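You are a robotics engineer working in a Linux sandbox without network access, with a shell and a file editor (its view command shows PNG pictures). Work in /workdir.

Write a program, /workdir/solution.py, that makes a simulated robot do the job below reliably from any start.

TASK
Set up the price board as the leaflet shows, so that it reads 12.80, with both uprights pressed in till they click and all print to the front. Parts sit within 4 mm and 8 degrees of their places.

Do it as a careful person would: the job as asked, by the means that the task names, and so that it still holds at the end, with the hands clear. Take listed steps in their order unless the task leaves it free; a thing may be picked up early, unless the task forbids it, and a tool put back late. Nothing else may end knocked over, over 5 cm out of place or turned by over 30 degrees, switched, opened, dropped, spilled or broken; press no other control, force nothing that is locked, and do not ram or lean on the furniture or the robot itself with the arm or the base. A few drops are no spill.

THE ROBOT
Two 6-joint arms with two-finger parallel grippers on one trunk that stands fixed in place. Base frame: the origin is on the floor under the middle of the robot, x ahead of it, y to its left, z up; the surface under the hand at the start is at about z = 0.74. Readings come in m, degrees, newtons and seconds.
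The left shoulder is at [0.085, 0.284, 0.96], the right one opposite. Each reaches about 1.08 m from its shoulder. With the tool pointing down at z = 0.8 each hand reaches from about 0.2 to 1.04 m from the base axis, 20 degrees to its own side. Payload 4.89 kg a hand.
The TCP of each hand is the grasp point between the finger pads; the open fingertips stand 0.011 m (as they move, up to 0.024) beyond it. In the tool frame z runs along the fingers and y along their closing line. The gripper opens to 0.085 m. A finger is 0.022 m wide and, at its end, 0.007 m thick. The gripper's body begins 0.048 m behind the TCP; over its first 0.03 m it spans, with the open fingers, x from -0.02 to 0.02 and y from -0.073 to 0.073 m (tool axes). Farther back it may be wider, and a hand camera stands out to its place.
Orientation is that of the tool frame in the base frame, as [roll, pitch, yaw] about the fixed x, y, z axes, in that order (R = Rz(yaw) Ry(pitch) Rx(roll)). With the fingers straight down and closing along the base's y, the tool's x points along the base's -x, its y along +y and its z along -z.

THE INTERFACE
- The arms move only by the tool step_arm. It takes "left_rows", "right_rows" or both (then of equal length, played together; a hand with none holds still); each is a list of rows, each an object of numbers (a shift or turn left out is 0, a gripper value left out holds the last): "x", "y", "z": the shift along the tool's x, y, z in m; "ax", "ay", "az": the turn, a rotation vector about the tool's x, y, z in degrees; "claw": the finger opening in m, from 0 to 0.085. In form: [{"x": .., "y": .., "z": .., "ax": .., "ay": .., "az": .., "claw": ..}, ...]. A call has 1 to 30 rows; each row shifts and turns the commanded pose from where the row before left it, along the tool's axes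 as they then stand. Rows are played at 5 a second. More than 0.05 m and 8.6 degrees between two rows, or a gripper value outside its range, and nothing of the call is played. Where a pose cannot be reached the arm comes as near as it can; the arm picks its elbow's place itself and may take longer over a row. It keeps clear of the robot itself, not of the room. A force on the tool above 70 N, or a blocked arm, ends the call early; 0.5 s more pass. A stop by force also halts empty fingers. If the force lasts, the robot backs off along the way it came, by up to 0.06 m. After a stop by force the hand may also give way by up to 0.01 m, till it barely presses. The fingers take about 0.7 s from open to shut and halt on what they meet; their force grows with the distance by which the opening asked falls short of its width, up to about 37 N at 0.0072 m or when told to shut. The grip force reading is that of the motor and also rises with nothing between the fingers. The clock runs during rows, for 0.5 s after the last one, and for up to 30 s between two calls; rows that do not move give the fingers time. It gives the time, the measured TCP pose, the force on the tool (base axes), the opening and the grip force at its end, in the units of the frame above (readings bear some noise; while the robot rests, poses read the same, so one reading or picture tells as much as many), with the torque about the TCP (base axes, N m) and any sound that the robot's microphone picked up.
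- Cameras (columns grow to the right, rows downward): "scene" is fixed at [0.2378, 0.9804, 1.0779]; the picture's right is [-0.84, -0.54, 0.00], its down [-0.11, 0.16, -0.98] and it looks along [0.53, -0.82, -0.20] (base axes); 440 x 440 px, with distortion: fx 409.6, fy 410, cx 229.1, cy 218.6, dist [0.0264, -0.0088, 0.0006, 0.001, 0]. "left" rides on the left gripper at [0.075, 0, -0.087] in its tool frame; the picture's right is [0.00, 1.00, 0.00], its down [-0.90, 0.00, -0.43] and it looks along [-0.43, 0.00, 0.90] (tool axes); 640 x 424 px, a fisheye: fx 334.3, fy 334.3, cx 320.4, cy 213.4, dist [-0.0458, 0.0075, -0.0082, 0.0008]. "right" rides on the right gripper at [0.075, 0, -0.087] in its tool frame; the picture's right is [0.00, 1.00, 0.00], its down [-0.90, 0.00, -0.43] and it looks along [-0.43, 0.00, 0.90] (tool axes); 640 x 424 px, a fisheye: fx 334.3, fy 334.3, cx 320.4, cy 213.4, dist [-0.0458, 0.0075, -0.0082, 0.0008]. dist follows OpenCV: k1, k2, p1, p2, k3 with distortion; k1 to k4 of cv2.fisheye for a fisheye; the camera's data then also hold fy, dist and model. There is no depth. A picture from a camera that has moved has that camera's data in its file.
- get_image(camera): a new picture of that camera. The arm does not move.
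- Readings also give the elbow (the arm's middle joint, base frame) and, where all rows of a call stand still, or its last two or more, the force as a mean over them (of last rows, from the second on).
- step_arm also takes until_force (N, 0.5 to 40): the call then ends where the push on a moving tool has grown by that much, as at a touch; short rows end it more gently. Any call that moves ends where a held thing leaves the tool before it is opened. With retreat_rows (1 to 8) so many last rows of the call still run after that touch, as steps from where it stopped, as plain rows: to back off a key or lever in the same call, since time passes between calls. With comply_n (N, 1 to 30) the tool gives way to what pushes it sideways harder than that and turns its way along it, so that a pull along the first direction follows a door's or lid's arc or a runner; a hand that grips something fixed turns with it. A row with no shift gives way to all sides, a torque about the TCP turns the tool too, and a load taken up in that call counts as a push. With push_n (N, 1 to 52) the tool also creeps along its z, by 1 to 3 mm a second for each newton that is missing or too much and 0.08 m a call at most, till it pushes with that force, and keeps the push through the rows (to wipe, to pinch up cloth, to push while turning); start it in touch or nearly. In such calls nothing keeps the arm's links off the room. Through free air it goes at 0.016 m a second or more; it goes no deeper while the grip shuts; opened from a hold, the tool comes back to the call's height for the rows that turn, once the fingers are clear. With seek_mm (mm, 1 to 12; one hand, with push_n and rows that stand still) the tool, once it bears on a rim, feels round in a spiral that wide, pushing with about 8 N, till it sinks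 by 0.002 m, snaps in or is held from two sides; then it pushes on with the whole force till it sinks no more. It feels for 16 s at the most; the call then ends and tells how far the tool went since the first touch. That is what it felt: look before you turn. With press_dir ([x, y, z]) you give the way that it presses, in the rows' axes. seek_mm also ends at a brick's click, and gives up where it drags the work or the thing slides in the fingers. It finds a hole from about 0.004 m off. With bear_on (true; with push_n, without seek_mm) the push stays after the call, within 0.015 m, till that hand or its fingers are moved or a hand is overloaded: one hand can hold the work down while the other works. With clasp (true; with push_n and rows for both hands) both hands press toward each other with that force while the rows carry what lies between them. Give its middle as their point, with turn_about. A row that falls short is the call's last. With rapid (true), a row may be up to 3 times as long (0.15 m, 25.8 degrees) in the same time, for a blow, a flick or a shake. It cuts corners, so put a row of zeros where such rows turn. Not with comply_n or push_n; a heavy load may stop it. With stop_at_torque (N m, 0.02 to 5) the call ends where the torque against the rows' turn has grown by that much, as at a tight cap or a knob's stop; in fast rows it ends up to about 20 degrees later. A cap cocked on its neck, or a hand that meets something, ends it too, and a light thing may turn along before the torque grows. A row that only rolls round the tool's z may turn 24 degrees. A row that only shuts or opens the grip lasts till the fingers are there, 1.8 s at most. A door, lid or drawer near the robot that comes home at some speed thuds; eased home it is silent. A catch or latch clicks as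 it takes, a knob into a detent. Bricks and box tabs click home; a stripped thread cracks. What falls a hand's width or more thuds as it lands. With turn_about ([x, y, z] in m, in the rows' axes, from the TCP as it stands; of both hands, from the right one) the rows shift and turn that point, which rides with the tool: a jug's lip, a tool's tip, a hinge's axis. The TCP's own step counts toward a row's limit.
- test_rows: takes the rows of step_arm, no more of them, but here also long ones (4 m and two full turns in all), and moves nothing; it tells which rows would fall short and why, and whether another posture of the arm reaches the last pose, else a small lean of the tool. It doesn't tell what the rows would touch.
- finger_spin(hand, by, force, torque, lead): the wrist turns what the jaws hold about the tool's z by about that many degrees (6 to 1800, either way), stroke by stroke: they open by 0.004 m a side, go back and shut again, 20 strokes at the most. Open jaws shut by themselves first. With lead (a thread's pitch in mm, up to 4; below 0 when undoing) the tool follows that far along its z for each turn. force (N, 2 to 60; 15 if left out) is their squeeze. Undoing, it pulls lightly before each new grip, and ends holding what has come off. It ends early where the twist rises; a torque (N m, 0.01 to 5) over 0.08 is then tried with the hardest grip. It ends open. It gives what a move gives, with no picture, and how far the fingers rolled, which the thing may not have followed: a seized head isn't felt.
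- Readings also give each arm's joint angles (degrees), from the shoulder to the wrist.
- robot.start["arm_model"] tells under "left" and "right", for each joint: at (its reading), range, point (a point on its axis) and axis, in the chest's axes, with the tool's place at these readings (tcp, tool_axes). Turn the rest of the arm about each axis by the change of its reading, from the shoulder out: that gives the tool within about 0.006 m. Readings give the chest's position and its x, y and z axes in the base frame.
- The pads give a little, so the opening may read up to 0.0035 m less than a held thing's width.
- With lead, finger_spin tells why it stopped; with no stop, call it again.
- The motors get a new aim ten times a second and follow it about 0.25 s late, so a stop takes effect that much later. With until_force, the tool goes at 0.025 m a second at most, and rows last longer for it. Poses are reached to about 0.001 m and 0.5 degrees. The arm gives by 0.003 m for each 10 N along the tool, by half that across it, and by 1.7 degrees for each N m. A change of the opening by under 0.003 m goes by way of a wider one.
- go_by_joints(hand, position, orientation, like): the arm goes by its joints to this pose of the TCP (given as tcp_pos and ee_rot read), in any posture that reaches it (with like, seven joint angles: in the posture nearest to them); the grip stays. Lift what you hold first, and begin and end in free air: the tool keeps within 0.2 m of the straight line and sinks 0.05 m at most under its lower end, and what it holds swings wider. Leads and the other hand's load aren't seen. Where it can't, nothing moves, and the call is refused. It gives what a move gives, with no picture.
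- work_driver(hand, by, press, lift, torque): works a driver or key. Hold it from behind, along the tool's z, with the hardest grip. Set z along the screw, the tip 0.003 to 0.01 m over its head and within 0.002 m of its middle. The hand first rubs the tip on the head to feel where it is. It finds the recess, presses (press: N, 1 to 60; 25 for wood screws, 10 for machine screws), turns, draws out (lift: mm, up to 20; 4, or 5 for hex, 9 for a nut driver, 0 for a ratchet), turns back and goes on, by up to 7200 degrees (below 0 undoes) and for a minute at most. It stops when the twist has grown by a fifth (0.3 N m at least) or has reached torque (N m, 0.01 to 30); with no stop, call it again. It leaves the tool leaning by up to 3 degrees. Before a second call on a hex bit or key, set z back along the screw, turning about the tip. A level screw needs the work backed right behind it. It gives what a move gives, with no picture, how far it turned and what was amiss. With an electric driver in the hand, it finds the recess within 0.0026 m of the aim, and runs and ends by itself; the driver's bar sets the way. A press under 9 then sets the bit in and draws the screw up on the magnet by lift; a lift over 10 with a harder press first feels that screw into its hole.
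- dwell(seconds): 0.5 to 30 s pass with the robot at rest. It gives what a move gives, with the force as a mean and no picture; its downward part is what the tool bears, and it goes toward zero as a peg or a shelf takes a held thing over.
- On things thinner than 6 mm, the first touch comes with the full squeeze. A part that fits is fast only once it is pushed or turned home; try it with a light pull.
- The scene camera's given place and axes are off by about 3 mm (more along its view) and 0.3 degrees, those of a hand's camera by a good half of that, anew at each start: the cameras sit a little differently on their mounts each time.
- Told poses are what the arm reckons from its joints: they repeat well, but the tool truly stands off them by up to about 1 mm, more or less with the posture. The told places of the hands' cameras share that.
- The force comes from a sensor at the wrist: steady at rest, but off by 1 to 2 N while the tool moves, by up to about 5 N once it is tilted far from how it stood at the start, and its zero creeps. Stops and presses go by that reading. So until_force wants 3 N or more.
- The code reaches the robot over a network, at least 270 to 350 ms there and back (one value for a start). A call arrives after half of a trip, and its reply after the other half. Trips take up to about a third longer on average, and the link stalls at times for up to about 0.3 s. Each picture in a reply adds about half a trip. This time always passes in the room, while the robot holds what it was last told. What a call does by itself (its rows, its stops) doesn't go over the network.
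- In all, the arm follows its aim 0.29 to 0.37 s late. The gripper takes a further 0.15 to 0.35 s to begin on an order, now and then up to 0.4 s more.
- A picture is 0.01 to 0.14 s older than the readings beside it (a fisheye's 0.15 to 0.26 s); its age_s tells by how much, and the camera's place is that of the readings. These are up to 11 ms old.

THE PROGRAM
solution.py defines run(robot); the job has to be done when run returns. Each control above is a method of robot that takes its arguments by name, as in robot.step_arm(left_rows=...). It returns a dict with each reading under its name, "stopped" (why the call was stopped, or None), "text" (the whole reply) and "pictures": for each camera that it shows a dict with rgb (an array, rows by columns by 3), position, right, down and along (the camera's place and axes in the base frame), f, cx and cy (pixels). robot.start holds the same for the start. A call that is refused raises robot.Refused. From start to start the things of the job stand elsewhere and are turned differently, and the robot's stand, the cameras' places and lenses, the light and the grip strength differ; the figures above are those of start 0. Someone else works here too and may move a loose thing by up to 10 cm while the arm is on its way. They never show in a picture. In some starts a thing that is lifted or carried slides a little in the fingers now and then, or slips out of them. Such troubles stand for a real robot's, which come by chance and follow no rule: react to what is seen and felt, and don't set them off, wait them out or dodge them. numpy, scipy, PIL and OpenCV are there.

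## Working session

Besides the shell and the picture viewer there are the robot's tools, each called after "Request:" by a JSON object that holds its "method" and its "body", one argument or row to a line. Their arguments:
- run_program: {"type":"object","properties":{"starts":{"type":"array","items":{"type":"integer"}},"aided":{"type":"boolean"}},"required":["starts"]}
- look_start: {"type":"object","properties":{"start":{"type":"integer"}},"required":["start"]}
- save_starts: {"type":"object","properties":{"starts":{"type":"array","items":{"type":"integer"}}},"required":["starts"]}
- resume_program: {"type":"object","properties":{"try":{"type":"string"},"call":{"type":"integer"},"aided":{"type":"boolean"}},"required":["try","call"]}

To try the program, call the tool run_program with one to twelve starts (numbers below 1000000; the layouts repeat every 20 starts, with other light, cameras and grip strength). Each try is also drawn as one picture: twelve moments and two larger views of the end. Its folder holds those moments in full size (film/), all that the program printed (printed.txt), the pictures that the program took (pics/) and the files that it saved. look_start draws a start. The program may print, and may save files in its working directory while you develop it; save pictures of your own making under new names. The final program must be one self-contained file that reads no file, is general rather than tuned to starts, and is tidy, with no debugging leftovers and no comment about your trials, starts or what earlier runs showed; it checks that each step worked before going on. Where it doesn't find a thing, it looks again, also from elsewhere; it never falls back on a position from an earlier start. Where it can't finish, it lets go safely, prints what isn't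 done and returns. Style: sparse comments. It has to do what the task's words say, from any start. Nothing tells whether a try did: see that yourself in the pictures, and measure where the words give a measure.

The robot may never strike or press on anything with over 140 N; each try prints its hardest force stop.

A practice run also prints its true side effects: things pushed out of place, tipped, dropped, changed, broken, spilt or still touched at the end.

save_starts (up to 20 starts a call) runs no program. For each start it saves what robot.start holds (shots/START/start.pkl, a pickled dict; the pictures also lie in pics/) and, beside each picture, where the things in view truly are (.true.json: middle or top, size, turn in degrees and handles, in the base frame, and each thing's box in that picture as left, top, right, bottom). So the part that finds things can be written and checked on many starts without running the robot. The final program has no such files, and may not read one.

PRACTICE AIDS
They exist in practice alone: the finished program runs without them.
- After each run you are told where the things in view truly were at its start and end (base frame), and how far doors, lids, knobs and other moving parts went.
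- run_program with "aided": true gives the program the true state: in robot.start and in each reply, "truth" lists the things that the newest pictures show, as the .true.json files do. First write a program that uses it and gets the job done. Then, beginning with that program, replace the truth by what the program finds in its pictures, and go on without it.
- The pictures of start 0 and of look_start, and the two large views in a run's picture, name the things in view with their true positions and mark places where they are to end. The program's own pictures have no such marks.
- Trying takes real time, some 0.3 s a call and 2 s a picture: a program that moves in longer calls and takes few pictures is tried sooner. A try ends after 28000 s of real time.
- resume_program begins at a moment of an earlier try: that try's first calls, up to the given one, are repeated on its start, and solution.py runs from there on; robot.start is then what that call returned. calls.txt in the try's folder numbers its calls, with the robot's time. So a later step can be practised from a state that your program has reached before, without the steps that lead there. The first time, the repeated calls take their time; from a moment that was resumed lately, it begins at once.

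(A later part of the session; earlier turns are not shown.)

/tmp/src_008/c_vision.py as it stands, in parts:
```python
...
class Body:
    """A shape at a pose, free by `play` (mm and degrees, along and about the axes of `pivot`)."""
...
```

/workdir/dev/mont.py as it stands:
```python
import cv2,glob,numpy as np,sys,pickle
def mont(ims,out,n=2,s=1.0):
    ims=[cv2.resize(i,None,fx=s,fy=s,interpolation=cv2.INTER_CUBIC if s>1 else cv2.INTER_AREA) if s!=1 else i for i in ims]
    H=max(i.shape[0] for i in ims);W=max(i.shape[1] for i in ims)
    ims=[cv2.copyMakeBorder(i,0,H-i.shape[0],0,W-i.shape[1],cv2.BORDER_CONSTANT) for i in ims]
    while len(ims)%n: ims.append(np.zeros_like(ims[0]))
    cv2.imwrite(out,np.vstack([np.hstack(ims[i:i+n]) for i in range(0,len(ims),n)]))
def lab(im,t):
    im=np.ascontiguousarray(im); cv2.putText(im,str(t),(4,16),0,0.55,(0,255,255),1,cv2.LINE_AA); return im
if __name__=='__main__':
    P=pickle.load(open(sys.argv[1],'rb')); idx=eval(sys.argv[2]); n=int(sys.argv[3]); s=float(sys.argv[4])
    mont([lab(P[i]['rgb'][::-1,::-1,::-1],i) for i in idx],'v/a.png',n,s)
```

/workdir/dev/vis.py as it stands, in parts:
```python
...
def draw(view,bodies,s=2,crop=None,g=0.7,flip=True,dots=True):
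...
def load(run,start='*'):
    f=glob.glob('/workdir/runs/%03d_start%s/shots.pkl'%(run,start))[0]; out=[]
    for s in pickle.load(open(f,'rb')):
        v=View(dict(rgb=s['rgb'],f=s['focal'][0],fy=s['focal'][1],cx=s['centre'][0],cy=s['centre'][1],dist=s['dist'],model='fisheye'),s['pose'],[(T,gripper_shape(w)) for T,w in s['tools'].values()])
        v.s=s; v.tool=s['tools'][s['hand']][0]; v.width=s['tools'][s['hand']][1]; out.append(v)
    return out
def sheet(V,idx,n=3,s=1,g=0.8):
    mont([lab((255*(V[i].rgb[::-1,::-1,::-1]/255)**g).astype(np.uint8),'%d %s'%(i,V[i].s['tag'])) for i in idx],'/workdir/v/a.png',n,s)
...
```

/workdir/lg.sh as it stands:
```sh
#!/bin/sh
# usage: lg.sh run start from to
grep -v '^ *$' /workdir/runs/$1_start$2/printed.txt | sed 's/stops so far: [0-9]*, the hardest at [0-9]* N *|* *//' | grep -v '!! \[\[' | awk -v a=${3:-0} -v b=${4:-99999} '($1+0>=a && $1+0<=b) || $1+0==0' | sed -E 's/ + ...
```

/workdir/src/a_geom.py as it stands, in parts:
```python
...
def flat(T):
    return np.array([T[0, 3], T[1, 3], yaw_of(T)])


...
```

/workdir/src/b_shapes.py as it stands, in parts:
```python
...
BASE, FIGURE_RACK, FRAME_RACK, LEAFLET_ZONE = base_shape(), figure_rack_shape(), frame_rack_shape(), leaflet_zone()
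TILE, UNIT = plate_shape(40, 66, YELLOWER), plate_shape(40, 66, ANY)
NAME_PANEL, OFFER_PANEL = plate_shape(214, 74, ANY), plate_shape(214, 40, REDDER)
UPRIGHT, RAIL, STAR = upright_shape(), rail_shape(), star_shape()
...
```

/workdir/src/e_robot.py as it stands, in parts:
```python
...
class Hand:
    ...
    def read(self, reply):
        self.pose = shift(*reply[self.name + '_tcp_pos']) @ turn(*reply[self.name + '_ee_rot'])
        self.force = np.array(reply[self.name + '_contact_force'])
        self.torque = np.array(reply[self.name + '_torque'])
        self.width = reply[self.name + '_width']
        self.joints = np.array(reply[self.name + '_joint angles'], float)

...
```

```bash
cd /workdir; cat runs/016_start5/printed.txt | head -30; ./lg.sh 016 2 | head -80
```

```text
er)
    ~~~~~~~~~~^^^^^^^^^^^^^^^
  File "solution.py", line 2177, in place_base
    if mover.rail_in_the_way():
       ~~~~~~~~~~~~~~~~~~~~~^^
  File "solution.py", line 1397, in rail_in_the_way
    return self.plan()[1] < min(self.plan(rail=False)[1], 0.02) - 0.004 \
           ~~~~~~~~~^^
  File "solution.py", line 1390, in plan
    vias = np.vstack([goal, self.places(np.arange(self.x, now[0] + 0.03, 0.03), now[2])[::2]])
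    return _nx.concatenate(arrs, 0, dtype=dtype, casting=casting)
           ~~~~~~~~~~~~~~~^^^^^^^^^^^^^^^^^^^^^^^^^^^^^^^^^^^^^^^
ValueError: all the input array dimensions except for the concatenation axis must match exactly, but along dimension 1, the array at index 0 has size 3 and the array at index 1 has size 0

   6 cpu 3
                                                                                                    
                                                                                                    
                                                                                                    
                                                                                                    
                                                                                                    
                                                                                                    
                                                                                                    
                                                                                                    
                                                                                                    
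                                                                                                    
                                                                                                    
                                                                                                    
                                                                                                    
                                                                                                    
 5 base [854.2 -25.6 173.2]
 27 base [752.4 57.7 173.4]
 62 PART unit tile call 31
 94 close True left w 3.9/4.0 c y d [0.0 0.0 -1.0] [0.0 0.0 59.2] world [0.0 0.0 -1.0] off [0.4 -0.3 -0.7]
 103 !! heard: thud, thud [[707.0, -34.0, 973.0, 8.1], [622.0, -71.0, 867.0, 85.2]]
 103 DROP at [707.4 -33.6 972.8]
 105 TROUBLE a part slipped out of the left hand
 136 pin #22 un 0.85/87 region 2.95 2.86 [664.1 -38.3 751.9]
 136 found [664.1 -38.3 751.9] up [-0.04, -0.96, -0.26] 4s
 136 recognise 2 [[0.0, 0.0, 0.0], [], [0.19, 0.16, 0.13], []]
 153 close True right w 39.9/40.0 c x d [0.0 1.0 0.0] [0.0 -13.6 33.0] world [0.3 -0.0 -1.0] off [0.1 -0.3 -0.6]
 155 recognise 2 [[0.0, 0.0, 0.0], [], [0.19, 0.16, 0.13], []]
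 163 meet 128 116 [(array([843.2, 119.1, 964.6]), array([0. , -0.8, -0.6])), (array([851.8, 29.2, 898.1]), array([0.1, 0.9, -0.5]))] 0s
 163 held #26 un 0.97/62 L0.00 [0.3 4.5 1.0 -0.5 -0.0 -0.3]
 163 recognise 0 [[0.0, 0.0, 0.0, 0.0], [0.12], [0.19, 0.16, 0.13, 0.17], [0.64]]
 178 meet 16 1 [(array([804.4, 101. , 940.5]), array([0.5, -0.7, -0.5])), (array([852.5, 28.1, 905.1]), array([-0. , 0.6, -0.8]))] 0s
 178 held #28 un 0.79/45 L-1.00 [-0.0 0.5 1.8 -0.9 0.0 -0.0]
 187 close True left w 3.9/4.0 c y d [0.0 0.0 -1.0] [0.0 0.0 59.2] world [0.5 -0.7 -0.5] off [0.2 0.9 0.6]
 201 NOSIGHT #30 ba 0.84/218 un 0.91/51 L0.00 at [0.5 -1.2 65.1 -0.1 -0.1 -0.0]
 201 held #32 un 0.96/54 L-1.00 [-0.2 0.3 0.7 0.2 0.5 0.1]
 207 NOSIGHT #35 ba 0.87/225 un 0.95/52 L0.00 at [0.4 -0.7 65.7 -0.1 -0.2 0.1]
 207 held #37 un 0.95/52 L0.00 [0.3 -0.1 -0.1 -0.3 -0.5 -0.5]
 216 sight #40 ba 0.82/216 un 0.76/42 L-1.00 at [0.7 -1.0 66.2 0.1 0.3 -0.1]
 221 sight #42 ba 0.77/202 un 0.78/43 L-1.00 at [-0.3 -0.0 29.9 -0.0 0.3 -0.2]
 226 sight #44 ba 0.73/183 un 0.76/28 L-1.00 at [0.9 -0.7 7.1 -0.6 -0.1 0.3]
 230 bring -5 True [0.3 -0.4 1.9 -0.1 0.0 -0.2]
 235 sight #46 ba 0.78/237 un 0.79/38 L0.85 at [0.2 -0.2 0.5 -0.2 -0.1 0.5]
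 235 PART tile 0 call 116
 270 close True left w 3.9/4.0 c y d [0.0 0.0 -1.0] [0.0 0.0 59.2] world [-0.0 -0.0 -1.0] off [-0.2 0.1 -0.4]
 280 DROP at [707.8 14.1 878.4]
 282 TROUBLE a part slipped out of the left hand
 316 pin #57 ti 0.80/44 region 1.59 1.36 [709.7 15. 789.1]
 316 found [709.7 15. 789.1] up [0.0, 0.0, 1.0] 5s
 316 sight #60 ba 0.82/230 ti 1.00/25 L-1.00 at [-0.5 0.1 0.9 -0.2 -0.2 0.3]
 316 PART tile 8 call 152
 354 close True left w 3.9/4.0 c y d [0.0 0.0 -1.0] [0.0 0.0 59.2] world [0.0 0.0 -1.0] off [-0.1 0.0 -0.4]
 356 !! stopped in row 6 (left hand): the held thing left the tool [[680.0, 415.0, 852.0, 0.0], [591.0, 42.0, 863.0, 85.2]]
 356 TROUBLE a part slipped out of the left hand
 387 pin #71 ti 0.97/62 region 0.00 0.00 [679.7 413.3 782.8]
 387 found [679.7 413.3 782.8] up [-0.0, 0.0, 1.0] 4s
 405 close True left w 3.9/4.0 c y d [0.0 0.0 -1.0] [0.0 0.0 59.2] world [-0.0 0.0 -1.0] off [1.3 0.1 -0.1]
 414 !! heard: thud [[707.0, 105.0, 971.0, 8.1], [625.0, 22.0, 866.0, 85.2]]
 414 DROP at [706.9 105.3 970.8]
 417 TROUBLE a part slipped out of the left hand
 448 pin #79 ti 0.82/81 region 3.09 3.02 [664.4 147.6 751. ]
 448 found [664.4 147.6 751. ] up [-0.02, 0.97, -0.24] 3s
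 448 recognise 2 [[], [0.0, 0.0, 0.0], [], [0.2, 0.0, 0.22]]
 465 close True left w 39.9/40.0 c x d [0.0 -1.0 0.0] [0.0 13.6 33.0] world [0.2 0.0 -1.0] off [0.2 0.1 -0.7]
 467 recognise 2 [[], [0.0, 0.0, 0.0], [], [0.2, 0.0, 0.22]]
 476 meet 128 60 [(array([852.4, 52.8, 893.9]), array([0. , -0.9, -0.4])), (array([844.3, -27.2, 974.9]), array([0. , 0.7, -0.7]))] 0s
 476 held #83 ti 0.97/59 L0.40 [0.0 -1.9 -0.6 0.1 0.2 0.1]
 476 recognise 4 [[0.4], [0.0, 0.0, 0.0, 0.0], [0.22], [0.2, 0.0, 0.22, 0.17]]
 495 meet 152 148 [(array([848.7, 48.6, 901.5]), array([0.2, -0.5, -0.8])), (array([846.4, -39.9, 980.2]), array([0.1, 0.6, -0.8]))] 5s
 495 held #85 ti 0.72/41 L-1.00 [0.0 -0.6 1.0 -0.4 -0.2 0.2]
 495 recognise 4 [[0.4], [0.0, 0.0, 0.0, 0.0, 0.0, 0.0], [0.22], [0.2, 0.0, 0.22, 0.17, 0.21, 0.13]]
 510 meet 152 148 [(array([849.1, 49. , 901.5]), array([0.2, -0.5, -0.8])), (array([841.3, -44.2, 976. ]), array([0.1, 0.6, -0.8]))] 3s
 510 held #87 ti 0.97/56 L-1.00 [-0.0 -0.4 0.1 -0.3 -0.0 0.0]
 510 recognise 4 [[0.4], [0.0, 0.0, 0.0, 0.0, 0.0, 0.0, 0.0, 0.0], [0.22], [0.2, 0.0, 0.22, 0.17, 0.21, 0.13, 0.2, 0.06]]
 517 TROUBLE the hands cannot meet with the tile 8
 517 recognise 4 [[0.4], [0.0, 0.0, 0.0, 0.0, 0.0, 0.0, 0.0, 0.0], [0.22], [0.2, 0.0, 0.22, 0.17, 0.21, 0.13, 0.2, 0.06]]
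 539 meet 160 144 [(array([851.8, 51.2, 901.4]), array([0.1, -0.6, -0.8])), (array([841.8, -32. , 986.1]), array([0.1, 0.5, -0.8]))] 8s
 539 held #89 ti 0.89/50 L-1.00 [-0.2 0.6 0.6 -0.3 0.1 -0.0]
 539 recognise 4 [[0.4], [0.0, 0.0, 0.0, 0.0, 0.0, 0.0, 0.0, 0.0, 0.0, 0.0], [0.22], [0.2, 0.0, 0.22, 0.17, 0.21, 0.13, 0.2, 0.06, 0.0, 0.05]]
 559 meet 152 148 [(array([849.9, 49.7, 900.6]), array([0.2, -0.5, -0.8])), (array([845.8, -39.8, 980.9]), array([0. , 0.6, -0.8]))] 7s
 559 held #91 ti 0.70/40 L-1.00 [0.3 -0.0 -0.6 0.6 -0.1 0.1]
 559 recognise 4 [[0.4], [0.0, 0.0, 0.0, 0.0, 0.0, 0.0, 0.0, 0.0, 0.0, 0.0, 0.0, 0.0], [0.22], [0.2, 0.0, 0.22, 0.17, 0.21, 0.13, 0.2, 0.06, 0.0, 0.05, 0.22, 0.15]]
 566 TROUBLE the hands cannot meet with the tile 8
 566 recognise 4 [[0.4], [0.0, 0.0, 0.0, 0.0, 0.0, 0.0, 0.0, 0.0, 0.0, 0.0, 0.0, 0.0], [0.22], [0.2, 0.0, 0.22, 0.17, 0.21, 0.13, 0.2, 0.06, 0.0, 0.05, 0.22, 0.15]]
 566 TROUBLE the hands cannot meet with the tile 8
 566 recognise 4 [[0.4], [0.0, 0.0, 0.0, 0.0, 0.0, 0.0, 0.0, 0.0, 0.0, 0.0, 0.0, 0.0], [0.22], [0.2, 0.0, 0.22, 0.17, 0.21, 0.13, 0.2, 0.06, 0.0, 0.05, 0.22, 0.15]]
 566 TROUBLE the hands cannot meet with the tile 8
 566 recognise 4 [[0.4], [0.0, 0.0, 0.0, 0.0, 0.0, 0.0, 0.0, 0.0, 0.0, 0.0, 0.0, 0.0], [0.22], [0.2, 0.0, 0.22, 0.17, 0.21, 0.13, 0.2, 0.06, 0.0, 0.05, 0.22, 0.15]]
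 566 TROUBLE the hands cannot meet with the tile 8
 566 recognise 4 [[0.4], [0.0, 0.0, 0.0, 0.0, 0.0, 0.0, 0.0, 0.0, 0.0, 0.0, 0.0, 0.0], [0.22], [0.2, 0.0, 0.22, 0.17, 0.21, 0.13, 0.2, 0.06, 0.0, 0.05, 0.22, 0.15]]
 566 TROUBLE the hands cannot meet with the tile 8
 566 recognise 4 [[0.4], [0.0, 0.0, 0.0, 0.0, 0.0, 0.0, 0.0, 0.0, 0.0, 0.0, 0.0, 0.0], [0.22], [0.2, 0.0, 0.22, 0.17, 0.21, 0.13, 0.2, 0.06, 0.0, 0.05, 0.22, 0.15]]
 566 TROUBLE the hands cannot meet with the tile 8
 566 recognise 4 [[0.4], [0.0, 0.0, 0.0, 0.0, 0.0, 0.0, 0.0, 0.0, 0.0, 0.0, 0.0, 0.0], [0.22], [0.2, 0.0, 0.22, 0.17, 0.21, 0.13, 0.2, 0.06, 0.0, 0.05, 0.22, 0.15]]
 566 TROUBLE the hands cannot meet with the tile 8
 566 recognise 4 [[0.4], [0.0, 0.0, 0.0, 0.0, 0.0, 0.0, 0.0, 0.0, 0.0, 0.0, 0.0, 0.0], [0.22], [0.2, 0.0, 0.22, 0.17, 0.21, 0.13, 0.2, 0.06, 0.0, 0.05, 0.22, 0.15]]
```

```bash
cd /workdir && ./lg.sh 016 3 | grep -v -E ' sight|bring -5' | cut -c1-200 | head -150
```

```text
 6 base [836.5 33.3 -140.5]
 29 base [755.2 36.8 -140.4]
 54 PART unit tile call 28
 87 close True left w 4.0/4.0 c y d [0.0 0.0 -1.0] [0.0 0.0 59.2] world [-0.0 0.0 -1.0] off [0.2 0.2 0.4]
 96 !! heard: thud [[714.0, -64.0, 972.0, 8.0], [627.0, -100.0, 865.0, 85.3]]
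 96 DROP at [713.5 -64.0 971.5]
 98 TROUBLE a part slipped out of the left hand
 136 pin #21 un 1.00/96 region 2.85 2.78 [654.1 -41.1 743. ]
 136 found [654.1 -41.1 743. ] up [-0.0, -1.0, 0.01] 4s
 136 recognise 2 [[0.0, 0.0, 0.0], [], [0.0, 0.0, 0.0], []]
 154 close True right w 40.0/40.0 feels c x d [0.0 1.0 0.0] [0.0 -21.1 33.0] world [-0.0 0.0 -1.0] off [0.7 0.7 1.6]
 156 recognise 2 [[0.0, 0.0, 0.0], [], [0.0, 0.0, 0.0], []]
 165 meet 128 52 [(array([854.5, 102.2, 975.5]), array([0. , -0.8, -0.6])), (array([851. , 3. , 901.1]), array([0.1, 0.9, -0.5]))] 0s
 165 held #25 un 0.98/60 L0.00 [0.5 -1.4 -1.4 -0.7 -0.0 -0.2]
 165 recognise 0 [[0.0, 0.0, 0.0, 0.0], [0.1], [0.0, 0.0, 0.0, 0.1], [0.79]]
 180 meet 16 1 [(array([804.8, 79.7, 939.7]), array([0.5, -0.7, -0.5])), (array([851.6, 8.9, 906.8]), array([-0. , 0.6, -0.8]))] 0s
 180 held #27 un 0.85/47 L-1.00 [0.2 -0.4 0.7 -0.5 0.0 0.0]
 189 close True left w 4.0/4.0 c y d [0.0 0.0 -1.0] [0.0 0.0 59.2] world [0.5 -0.7 -0.5] off [0.3 0.4 1.0]
 223 PART tile 0 call 102
 260 close True left w 4.0/4.0 c y d [0.0 0.0 -1.0] [0.0 0.0 59.2] world [-0.0 0.0 -1.0] off [-0.3 0.1 0.1]
 270 !! heard: thud [[714.0, -17.0, 878.0, 8.0], [628.0, -51.0, 866.0, 85.3]]
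 270 DROP at [714.3 -17.4 878.3]
 271 TROUBLE a part slipped out of the left hand
 306 pin #46 ti 0.91/48 region 1.60 1.29 [715.4 -15.4 789.4]
 306 found [715.4 -15.4 789.4] up [0.0, 0.0, 1.0] 4s
 306 PART tile 8 call 138
 344 close True left w 4.0/4.0 c y d [0.0 0.0 -1.0] [0.0 0.0 59.2] world [0.0 -0.0 -1.0] off [-0.5 -0.5 0.6]
 354 !! heard: thud [[710.0, 73.0, 971.0, 8.0], [628.0, -4.0, 867.0, 85.3]]
 354 DROP at [710.1 73.3 971.4]
 355 TROUBLE a part slipped out of the left hand
 387 pin #60 ti 0.92/77 region 1.66 1.52 [705.5 97.8 788.3]
 387 found [705.5 97.8 788.3] up [0.0, -0.0, -1.0] 4s
 387 recognise 0 [[], [0.88], [], [0.45]]
 406 close True left w 4.0/4.0 c y d [0.0 0.0 -1.0] [0.0 0.0 59.2] world [0.0 -0.0 -1.0] off [-0.2 -0.2 0.5]
 432 PART tile 2 call 195
 465 close True left w 4.0/4.0 c y d [0.0 0.0 -1.0] [0.0 0.0 59.2] world [-0.0 0.0 -1.0] off [-0.0 0.4 -0.8]
 475 DROP at [718.9 84.3 910.2]
 476 TROUBLE a part slipped out of the left hand
 508 pin #81 ti 0.74/42 region 1.52 1.22 [722.6 87.2 790.1]
 508 found [722.6 87.2 790.1] up [0.01, 0.05, 1.0] 4s
 528 close True left w 4.0/4.0 c y d [0.0 0.0 -1.0] [0.0 0.0 59.2] world [0.0 -0.0 -1.0] off [-0.1 -4.0 0.1]
 555 PART tile 1 call 253
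 589 close True left w 4.0/4.0 c y d [0.0 0.0 -1.0] [0.0 0.0 59.2] world [0.0 -0.0 -1.0] off [0.3 -0.5 0.5]
 598 DROP at [720.3 132.1 880.0]
 599 TROUBLE a part slipped out of the left hand
 631 pin #102 ti 0.96/51 region 1.46 1.28 [720.3 133.2 789.7]
 631 found [720.3 133.2 789.7] up [0.0, 0.0, 1.0] 4s
 631 PART upright call 289
 672 close True right w 20.0/20.0 feels c x d [0.0 0.7 -0.7] [0.0 -17.8 109.8] world [0.7 0.1 -0.7] off [-0.7 -0.1 3.2]
 679 !! heard: thud [[761.0, 40.0, 887.0, 85.3], [770.0, -78.0, 1016.0, 23.5]]
 679 DROP at [769.9 -77.8 1015.7]
 681 TROUBLE a part slipped out of the right hand
 716 pin #116 up 0.76/185 region 1.53 1.34 [901.2 -117.9 761.5]
 716 found [901.2 -117.9 761.5] up [-0.12, 0.99, -0.01] 6s
 716 recognise 2 [[], []]
 733 close True right w 20.0/20.0 c x d [0.0 -1.0 0.3] [0.0 9.2 97.4] world [0.2 -0.2 -1.0] off [1.3 -0.3 -5.3]
 736 recognise 2 [[], []]
 747 meet 256 93 [(array([809.6, 107.8, 970.5]), array([0.6, -0.4, -0.7])), (array([853.9, 18.2, 898.2]), array([-0.1, 0.3, -1. ]))] 3s
 747 held #120 up 0.94/83 L0.68 [0.5 -4.3 -1.3 0.2 -0.2 0.2]
 747 recognise 0 [[0.54], []]
 772 meet 16 4 [(array([874. , 89.8, 966.6]), array([0. , -0.4, -0.9])), (array([848.5, 19.3, 901.4]), array([0.4, 0.2, -0.9]))] 0s
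 772 held #122 up 0.93/53 L-1.00 [0.1 -0.1 0.0 -0.1 0.1 0.0]
 782 close True left w 20.0/20.0 c x d [0.0 -0.9 -0.5] [0.0 9.4 150.4] world [0.0 -0.4 -0.9] off [-0.8 -0.5 -4.5]
 812 !! heard: snap [[775.0, -78.0, 904.0, 20.0], [782.0, -211.0, 899.0, 85.3]]
 817 PART upright call 362
 851 close True right w 20.0/20.0 feels c x d [0.0 0.7 -0.7] [0.0 -17.8 109.8] world [0.7 0.1 -0.7] off [-0.3 0.3 5.4]
 858 !! heard: thud [[769.0, 263.0, 883.0, 84.8], [868.0, -154.0, 1058.0, 23.5]]
 858 DROP at [867.6 -154.1 1058.4]
 860 TROUBLE a part slipped out of the right hand
 892 pin #141 up 0.80/166 region 1.99 1.46 [893.8 -308.8 756.7]
 892 found [893.8 -308.8 756.7] up [0.08, 1.0, 0.0] 4s
 892 recognise 2 [[], []]
 914 close True right w 20.0/20.0 feels c x d [0.0 -0.9 -0.5] [0.0 19.9 187.1] world [-0.0 0.5 -0.9] off [0.9 0.3 2.6]
 916 recognise 2 [[], []]
 955 meet 224 191 [(array([896.8, 102.6, 932.8]), array([0.1, -0.6, -0.8])), (array([968.6, -4.7, 967.3]), array([0.3, 0.7, -0.7]))] 30s
 955 held #145 up 0.92/100 L-1.00 [-0.9 1.9 1.9 0.6 0.3 -0.8]
 955 recognise 1 [[], [0.0]]
 968 meet 88 54 [(array([910.2, 87.4, 1004.1]), array([-0. , -0.8, -0.6])), (array([908.2, -15.2, 944.9]), array([0.1, 0.6, -0.8]))] 1s
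 968 held #147 up 1.00/111 L0.49 [-0.2 0.8 -0.5 -0.1 0.1 -1.2]
 968 recognise 2 [[0.49], [0.0]]
 980 meet 220 187 [(array([817.1, 86.1, 958.4]), array([-0. , -0.5, -0.9])), (array([909.1, -4.6, 950.8]), array([0.1, 0.6, -0.8]))] 1s
 980 held #149 up 0.95/121 L0.25 [0.5 -0.1 -0.0 0.0 -0.1 0.4]
 980 recognise 2 [[0.49, 0.23], [0.0, 0.0]]
 992 meet 212 179 [(array([799.7, 87.4, 961.4]), array([0.1, -0.5, -0.9])), (array([912.8, 0.5, 949.7]), array([0.1, 0.5, -0.9]))] 0s
 992 held #151 up 0.87/108 L0.22 [-0.2 0.0 -0.1 -0.0 0.1 0.2]
 992 recognise 2 [[0.49, 0.23, 0.22], [0.0, 0.0, 0.0]]
1005 meet 212 168 [(array([797.1, 65.3, 952.3]), array([0.1, -0.5, -0.9])), (array([903.5, 26.4, 961.6]), array([0.1, 0.4, -0.9]))] 1s
1005 held #153 up 0.97/114 L-1.00 [-0.6 -0.4 0.8 -0.0 0.0 0.0]
1005 recognise 2 [[0.49, 0.23, 0.22], [0.0, 0.0, 0.0, 0.06]]
1005 TROUBLE it cannot be seen which way the upright is turned
1005 recognise 2 [[0.49, 0.23, 0.22], [0.0, 0.0, 0.0, 0.06]]
1017 meet 196 160 [(array([784.4, 58.1, 953.7]), array([0.2, -0.4, -0.9])), (array([902.8, 26.3, 961. ]), array([0.1, 0.4, -0.9]))] 0s
1017 held #155 up 0.95/105 L-1.00 [0.3 -0.0 -0.2 -0.0 -0.0 0.1]
1017 recognise 2 [[0.49, 0.23, 0.22], [0.0, 0.0, 0.0, 0.06, 0.07]]
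1030 meet 200 139 [(array([807.2, 94.4, 963.3]), array([0. , -0.5, -0.9])), (array([911.3, -6.3, 947.6]), array([0.1, 0.5, -0.9]))] 0s
1030 held #157 up 0.89/110 L0.20 [0.6 0.3 -0.6 0.0 -0.1 -0.1]
1030 recognise 2 [[0.49, 0.23, 0.22, 0.2], [0.0, 0.0, 0.0, 0.06, 0.07, 0.0]]
1042 meet 192 131 [(array([770.8, 82.7, 958.8]), array([0.3, -0.5, -0.8])), (array([912.9, 0.7, 949.7]), array([0.1, 0.5, -0.9]))] 1s
1042 held #159 up 0.81/93 L0.20 [-0.2 -0.2 -0.0 -0.1 0.0 0.2]
1042 recognise 2 [[0.49, 0.23, 0.22, 0.2, 0.2], [0.0, 0.0, 0.0, 0.06, 0.07, 0.0, 0.03]]
1055 meet 200 156 [(array([814.8, 78.7, 941.9]), array([0. , -0.6, -0.8])), (array([897.3, 24.9, 965.1]), array([0.2, 0.4, -0.9]))] 0s
1055 held #161 up 0.96/129 L0.86 [-0.4 -0.2 0.2 0.1 0.0 0.0]
1055 recognise 0 [[0.49, 0.23, 0.22, 0.2, 0.2, 0.86], [0.0, 0.0, 0.0, 0.06, 0.07, 0.0, 0.03, 0.12]]
1083 bring 15 True [-0.5 1.0 23.8 0.5 -0.0 -0.2]
1102 bring 15 True [0.1 1.7 25.2 0.5 0.1 0.1]
1121 bring 15 True [0.5 1.3 25.2 0.6 -0.3 -0.2]
1140 bring 15 True [-0.5 2.3 24.6 0.6 0.1 -0.3]
1160 bring 15 True [0.4 2.3 25.2 0.9 0.1 0.0]
1183 bring 15 True [-0.5 0.9 25.2 0.5 0.1 0.2]
1206 bring 15 True [-0.5 2.4 24.5 0.5 0.3 -0.1]
1225 bring 15 True [-0.4 1.6 25.4 0.5 0.2 0.0]
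1244 bring 15 True [-0.3 2.1 25.4 0.6 0.3 0.0]
1266 bring 15 True [0.3 2.2 24.5 0.7 -0.0 -0.4]
1285 bring 15 True [-0.1 2.2 24.7 0.5 0.2 0.1]
1304 bring 15 True [0.4 0.3 25.5 0.4 -0.1 0.0]
1323 bring 15 True [-0.3 0.1 24.2 0.2 -0.1 -0.2]
1343 bring 15 True [0.5 1.1 25.2 0.5 0.2 -0.0]
1361 bring 15 True [0.8 0.4 25.0 0.2 -0.2 -0.1]
1380 bring 15 True [-1.1 1.0 24.3 0.5 0.3 -0.0]
1400 bring 15 True [0.0 0.7 24.9 0.3 0.2 -0.3]
1419 bring 15 True [0.7 1.7 25.3 0.3 -0.2 0.1]
1438 bring 15 True [-0.7 1.5 24.3 0.7 0.3 -0.3]
1457 bring 15 True [-0.6 1.8 24.8 0.4 0.1 0.4]
1476 bring 15 True [-0.1 1.3 25.2 0.2 0.0 0.2]
1499 bring 15 True [-0.4 0.9 24.8 0.2 0.0 0.2]
1518 bring 15 True [-0.7 1.1 25.2 0.3 0.3 -0.1]
1541 bring 15 True [-0.4 2.1 25.0 0.5 0.0 -0.1]
1546 TROUBLE the upright is not fitted: it cannot be seen which way the upright is turned
1546 FAILED upright
Stopped: the upright is not fitted: it cannot be seen which way the upright is turned
Not in place: upright, name panel, offer panel, top rail, star
1567 cpu 219
```

```bash
cd /workdir && ./lg.sh 016 3 1050 1130; ./lg.sh 016 3 780 817; ./lg.sh 016 4 | grep -v -E ' sight|bring -5' | cut -c1-160 | head -90
```

```text
1055 meet 200 156 [(array([814.8, 78.7, 941.9]), array([0. , -0.6, -0.8])), (array([897.3, 24.9, 965.1]), array([0.2, 0.4, -0.9]))] 0s
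1055 held #161 up 0.96/129 L0.86 [-0.4 -0.2 0.2 0.1 0.0 0.0]
1055 recognise 0 [[0.49, 0.23, 0.22, 0.2, 0.2, 0.86], [0.0, 0.0, 0.0, 0.06, 0.07, 0.0, 0.03, 0.12]]
1064 sight #163 ba 0.78/62 up 0.92/66 L-1.00 at [-2.4 1.1 70.9 -0.0 -0.2 0.2]
1069 sight #165 ba 0.77/57 up 0.95/83 L-1.00 at [-4.4 -0.3 36.7 -0.2 -0.2 -0.2]
1073 sight #167 ba 0.73/58 up 0.99/86 L-1.00 at [-0.7 2.2 37.9 0.5 -0.0 -0.2]
1077 sight #169 ba 0.72/59 up 0.95/83 L-1.00 at [-1.2 0.2 38.3 -0.0 0.3 0.3]
1083 bring 15 True [-0.5 1.0 23.8 0.5 -0.0 -0.2]
1083 sight #171 ba 0.76/56 up 0.94/84 L-1.00 MOVED [0.1 -2.5 0.7 -0.7 0.0 0.0] at [-0.0 -1.6 24.5 -0.2 -0.0 -0.3]
1092 sight #173 ba 0.67/58 up 0.95/80 L-1.00 at [-3.6 0.4 71.6 0.5 -0.2 -0.2]
1096 sight #175 ba 0.67/59 up 0.95/96 L-1.00 at [-0.5 1.4 38.2 0.1 0.1 -0.3]
1102 bring 15 True [0.1 1.7 25.2 0.5 0.1 0.1]
1102 sight #177 ba 0.67/56 up 0.96/102 L0.89 at [-0.7 0.2 24.8 0.3 0.2 0.4]
1111 sight #179 ba 0.73/73 up 0.92/72 L-1.00 at [-2.2 4.0 71.7 1.0 0.1 -0.3]
1116 sight #181 ba 0.71/68 up 0.93/95 L-1.00 at [-0.7 0.3 37.9 -0.0 0.3 -0.2]
1121 bring 15 True [0.5 1.3 25.2 0.6 -0.3 -0.2]
1121 sight #183 ba 0.72/65 up 0.93/99 L-1.00 at [0.3 -0.2 24.8 0.1 -0.3 -0.3]
1130 sight #185 ba 0.71/58 up 0.94/66 L-1.00 at [-2.3 4.1 70.6 1.5 0.1 -0.8]
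Stopped: the upright is not fitted: it cannot be seen which way the upright is turned
Not in place: upright, name panel, offer panel, top rail, star
 782 close True left w 20.0/20.0 c x d [0.0 -0.9 -0.5] [0.0 9.4 150.4] world [0.0 -0.4 -0.9] off [-0.8 -0.5 -4.5]
 795 sight #124 ba 0.75/68 up 1.00/58 L-1.00 MOVED [-0.4 7.3 0.6 1.1 0.1 -0.3] at [3.1 9.0 105.0 1.1 -0.3 -0.2]
 802 sight #126 ba 0.74/67 up 1.00/76 L-1.00 at [0.3 -0.1 38.6 0.3 0.2 0.3]
 807 sight #128 ba 0.71/59 up 1.00/73 L-1.00 at [-0.0 -0.4 15.2 -0.2 -0.0 -0.2]
 812 !! heard: snap [[775.0, -78.0, 904.0, 20.0], [782.0, -211.0, 899.0, 85.3]]
 812 bring -5 True [-0.2 1.3 -1.1 0.5 0.1 0.4]
 817 sight #130 ba 0.79/90 up 0.99/102 L0.81 at [-0.0 -0.2 -1.2 -0.1 -0.0 -0.1]
 817 PART upright call 362
Stopped: the upright is not fitted: it cannot be seen which way the upright is turned
Not in place: upright, name panel, offer panel, top rail, star
 5 base [932.3 16.1 169. ]
 28 base [775.1 55.6 169.8]
 51 base [772.7 65.6 -90.8]
 85 PART unit tile call 41
 117 close True left w 4.1/4.0 c y d [0.0 0.0 -1.0] [0.0 0.0 59.2] world [-0.0 0.0 -1.0] off [0.4 0.0 -0.9]
 125 !! heard: thud [[620.0, -35.0, 973.0, 8.1], [536.0, -73.0, 866.0, 85.3]]
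 125 DROP at [620.0 -35.4 972.8]
 127 TROUBLE a part slipped out of the left hand
 158 pin #24 un 0.82/83 region 2.94 2.78 [573.7 -39.1 752. ]
 158 found [573.7 -39.1 752. ] up [0.03, -0.97, -0.24] 4s
 158 recognise 2 [[0.0, 0.0, 0.0], [], [0.04, 0.05, 0.0], []]
 174 close True right w 40.0/40.0 c x d [0.0 1.0 0.0] [0.0 -13.6 33.0] world [0.2 -0.0 -1.0] off [0.1 1.0 0.1]
 176 recognise 2 [[0.0, 0.0, 0.0], [], [0.04, 0.05, 0.0], []]
 184 meet 128 116 [(array([750.9, 119. , 966. ]), array([0. , -0.8, -0.6])), (array([759.9, 31.6, 897.3]), array([0.1, 0.9, -0.5]))] 0s
 184 held #28 un 0.93/57 L0.00 [-0.0 0.7 -1.5 -0.5 0.1 -0.1]
 184 recognise 0 [[0.0, 0.0, 0.0, 0.0], [0.02], [0.04, 0.05, 0.0, 0.14], [0.68]]
 199 meet 16 1 [(array([712. , 101. , 940.4]), array([0.5, -0.7, -0.5])), (array([759.9, 34.7, 901.9]), array([-0. , 0.6, -0.8]))] 0s
 199 held #30 un 0.70/39 L-1.00 [0.3 -2.0 -0.3 -2.2 -0.0 0.2]
 207 close True left w 4.1/4.0 c y d [0.0 0.0 -1.0] [0.0 0.0 59.2] world [0.5 -0.6 -0.6] off [-0.9 0.0 -0.1]
 221 NOSIGHT #32 ba 0.87/230 un 0.89/50 L0.18 at [0.2 0.8 65.9 0.1 -0.1 0.1]
 221 held #34 un 0.91/52 L0.18 [-0.0 0.0 -0.0 -0.0 -0.0 0.0]
 228 NOSIGHT #37 ba 0.82/218 un 0.94/51 L0.16 at [0.5 0.7 65.5 0.1 -0.1 0.2]
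 228 held #39 un 0.95/52 L0.14 [0.0 0.0 0.0 -0.0 -0.0 0.0]
 255 PART tile 0 call 126
 290 close True left w 4.1/4.0 c y d [0.0 0.0 -1.0] [0.0 0.0 59.2] world [0.0 -0.0 -1.0] off [-1.2 -0.3 0.2]
 299 DROP at [621.7 10.8 879.1]
 301 TROUBLE a part slipped out of the left hand
 337 pin #59 ti 0.80/43 region 1.53 1.11 [624.8 14.8 789.5]
 337 found [624.8 14.8 789.5] up [0.01, 0.1, 0.99] 5s
 356 close True right w 4.1/4.0 c y d [0.0 0.0 -1.0] [0.0 0.0 59.2] world [0.1 -0.0 -1.0] off [-0.3 3.8 0.4]
 382 PART tile 8 call 185
 415 close True left w 4.1/4.0 c y d [0.0 0.0 -1.0] [0.0 0.0 59.2] world [-0.0 0.0 -1.0] off [0.1 -0.1 0.0]
 424 !! heard: thud [[617.0, 100.0, 973.0, 8.1], [538.0, 19.0, 865.0, 85.3]]
 424 DROP at [616.7 100.1 973.0]
 426 TROUBLE a part slipped out of the left hand
 457 pin #80 ti 0.91/88 region 2.96 2.79 [587.2 133.3 759.1]
 457 found [587.2 133.3 759.1] up [-0.0, -0.85, -0.53] 4s
 457 recognise 0 [[0.41, 0.43, 0.47], [], [0.78, 0.56, 0.83], []]
 474 close True left w 40.0/40.0 c x d [0.0 1.0 0.0] [0.0 -13.6 33.0] world [0.5 -0.0 -0.8] off [0.7 0.2 -0.3]
 486 meet 16 0 [(array([757. , 47.3, 899. ]), array([0.4, -0.6, -0.7])), (array([759.7, -23.2, 953.3]), array([0. , 0.7, -0.7]))] 0s
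 486 held #84 ti 0.84/48 L0.64 [0.2 1.5 2.0 -0.2 0.1 0.0]
 494 close True right w 4.1/4.0 c y d [0.0 0.0 -1.0] [0.0 0.0 59.2] world [0.0 0.7 -0.7] off [-0.7 0.5 0.5]
 525 PART tile 2 call 252
 559 close True left w 4.1/4.0 c y d [0.0 0.0 -1.0] [0.0 0.0 59.2] world [0.0 0.0 -1.0] off [-0.1 0.3 -0.1]
 567 DROP at [624.5 111.5 909.6]
 569 TROUBLE a part slipped out of the left hand
 599 pin #103 ti 0.92/72 region 1.40 1.29 [610.7 122.4 803.3]
 599 found [610.7 122.4 803.3] up [-0.44, 0.36, 0.82] 4s
 599 recognise 4 [[], [], [], []]
 618 close True left w 4.1/4.0 c y d [0.5 0.0 -0.9] [-15.4 0.0 58.7] world [0.4 -0.0 -0.9] off [0.1 -0.4 0.4]
 620 recognise 4 [[], [], [], []]
 633 meet 132 69 [(array([769.4, 51.7, 916.9]), array([-0.3, -0.3, -0.9])), (array([674.3, 50.7, 963.8]), array([0.8, -0. , -0.6]))] 3s
 633 held #107 ti 0.93/54 L0.74 [-0.1 0.2 -0.7 -0.2 0.6 0.4]
 633 recognise 0 [[0.74], [], [0.38], []]
 660 PART tile 1 call 314
 691 close True left w 4.1/4.0 c y d [0.0 0.0 -1.0] [0.0 0.0 59.2] world [-0.0 -0.0 -1.0] off [-0.6 0.3 -0.7]
 700 DROP at [623.7 162.2 878.8]
 701 TROUBLE a part slipped out of the left hand
 732 pin #126 ti 0.83/48 region 1.49 0.92 [628.9 160.7 789.6]
 732 found [628.9 160.7 789.6] up [-0.01, 0.15, 0.99] 4s
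 751 close True left w 4.3/4.0 c y d [0.0 0.0 -1.0] [0.0 0.0 59.2] world [0.1 0.0 -1.0] off [0.0 -4.5 0.3]
 759 NOSIGHT #130 ba 0.29/69 ti 0.73/38 L0.26 at [-0.4 0.5 63.8 0.0 -0.0 -0.2]
 759 held #132 ti 0.75/41 L0.26 [0.0 0.0 0.0 0.0 0.0 0.0]
 790 PART upright call 381
 824 close True right w 20.0/20.0 feels c x d [0.0 0.7 -0.7] [0.0 -17.8 109.8] world [0.7 -0.1 -0.7] off [-0.3 -0.4 4.2]
 832 !! heard: thud [[674.0, 82.0, 886.0, 85.3], [686.0, -40.0, 1013.0, 24.4]]
 832 DROP at [685.8 -39.8 1013.3]
 834 TROUBLE a part slipped out of the right hand
 866 pin #153 up 0.89/150 region 1.80 1.68 [701.7 -38.4 858.7]
 866 found [701.7 -38.4 858.7] up [0.0, -0.0, 1.0] 4s
 866 PRESS ((0.09865614953033104), array([3. , 3.1]))
 879 !! heard: snap [[500.0, 464.0, 1097.0, 85.3], [703.0, -38.0, 980.0, 0.0]]
 885 PART upright call 425
 922 close True right w 20.0/20.0 feels c x d [0.0 0.7 -0.7] [0.0 -17.8 109.8] world [0.7 -0.1 -0.7] off [-0.2 0.4 3.1]
 928 !! heard: thud [[683.0, 305.0, 885.0, 85.3], [761.0, -152.0, 1101.0, 24.4]]
 928 DROP at [760.9 -152.3 1100.8]
 930 TROUBLE a part slipped out of the right hand
 966 pin #169 up 0.69/169 region 1.44 1.30 [855.7 -54.3 754.4]
 966 found [855.7 -54.3 754.4] up [-0.16, 0.98, -0.07] 5s
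 966 recognise 2 [[], []]
 986 close True left w 20.0/20.0 feels c x d [0.0 -1.0 0.0] [0.0 17.7 100.0] world [0.1 -0.2 -1.0] off [-0.1 -0.5 3.5]
 988 recognise 2 [[], []]
 997 meet 256 157 [(array([839.5, 49.4, 905.3]), array([0.1, -0.4, -0.9])), (array([786. , -18.9, 988. ]), array([0. , 0.5, -0.8]))] 2s
 997 held #173 up 0.99/78 L0.86 [-0.2 4.7 -1.4 -0.3 -0.0 -0.1]
 997 recognise 0 [[0.86], [0.31]]
1023 meet 16 1 [(array([835.3, 46.1, 900.5]), array([0.5, -0.3, -0.8])), (array([856.6, -5.5, 997.4]), array([-0. , 0.3, -1. ]))] 0s
1023 held #175 up 0.98/48 L-1.00 [0.8 -0.2 1.2 -0.1 -0.1 0.0]
1033 close True right w 20.0/20.0 feels c x d [0.0 -0.7 -0.7] [0.0 17.8 154.8] world [-0.0 0.3 -1.0] off [-0.1 0.6 4.3]
1060 !! heard: snap [[718.0, 317.0, 898.0, 85.3], [695.0, 186.0, 908.0, 20.0]]
1065 PART name panel call 499
```

```bash
cd /workdir && cat > dev/t.py <<'E'
exec(open('/workdir/dev/vis.py').read())
V=load(16,2); W=load(16,3)
sheet(V+W,[83,84,85,86,len(V)+147,len(V)+148,len(V)+149,len(V)+150,len(V)+161,len(V)+162,len(V)+167,len(V)+168],4,0.75)
E
python3 dev/t.py
```

```text
(no output)
```

View /workdir/v/a.png

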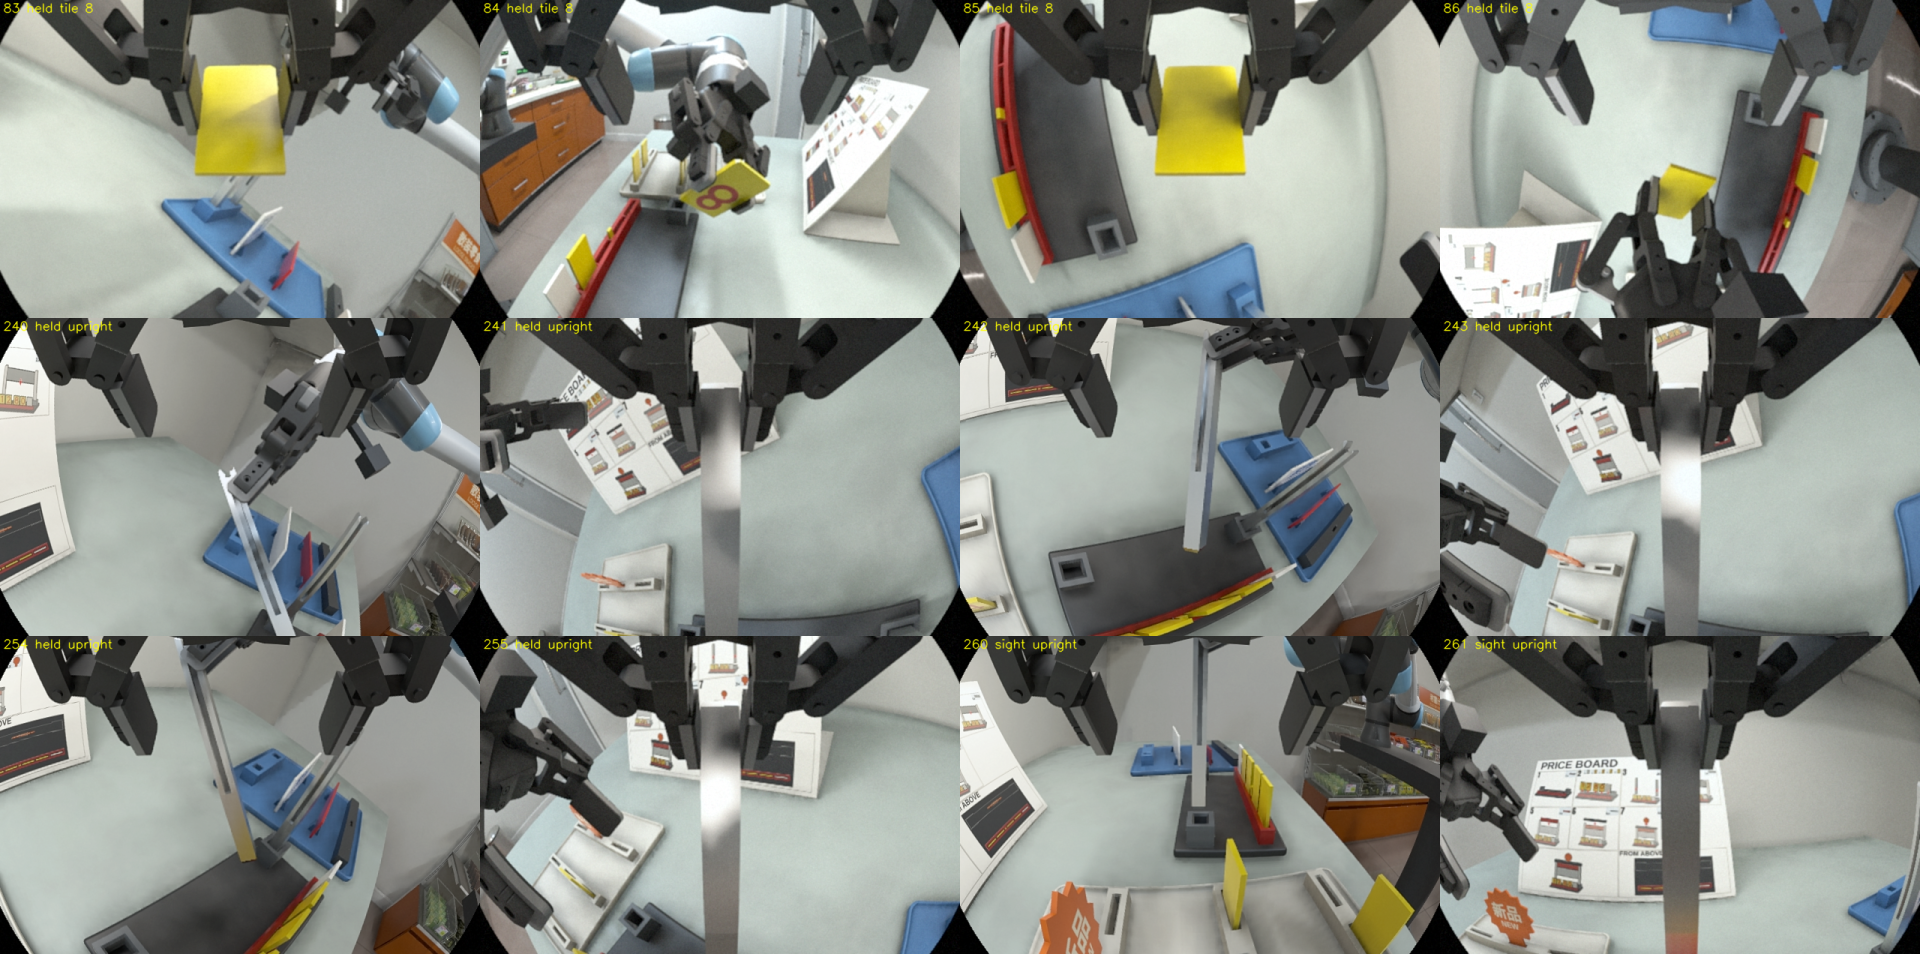

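```bash
cd /workdir && cat > dev/t.py <<'E'
exec(open('/workdir/dev/vis.py').read())
V=load(16,2); W=load(16,3)
def bodies(v,names):
    shapes=[BASE,FIGURE_RACK,FRAME_RACK,RAIL,STAR,UNIT,NAME_PANEL,OFFER_PANEL]+[TILE]*6+[UPRIGHT]*2
    return [Body(s,p) for (n,p,c),s in zip(v.s['things'],shapes) if p is not None and any(k in n for k in names)]
ims=[]
for i in (171,177,183,189): 
    v=W[i]; ims.append(draw(v,bodies(W[i+2] if 0 else v,['base','upright']),4,(250,130,400,260),g=0.8))
v=V[84]; ims.append(draw(v,bodies(v,['tile 8']),4,(240,110,390,240)))
ims.append(draw(v,[],4,(240,110,390,240)))
mont(ims,'/workdir/v/a.png',3,1)
for i in (163,165,167,169,171,173,175,177,181,183,189,195,201): print(i,flat(W[i].s['things'][0][1])*[1000,1000,1])
E
python3 dev/t.py
```

```text
163 [757.05  33.79 -92.01]
165 [756.4   33.29 -92.12]
167 [755.96  28.65 -92.11]
169 [755.85  27.93 -92.12]
171 [755.93  27.75 -92.12]
173 [756.01  28.08 -92.11]
175 [756.88  26.82 -92.03]
177 [757.15  26.63 -92.03]
181 [756.53  26.91 -92.12]
183 [756.57  27.19 -92.12]
189 [755.74  27.91 -92.18]
195 [756.98  27.31 -91.88]
201 [756.59  27.49 -92.08]
```

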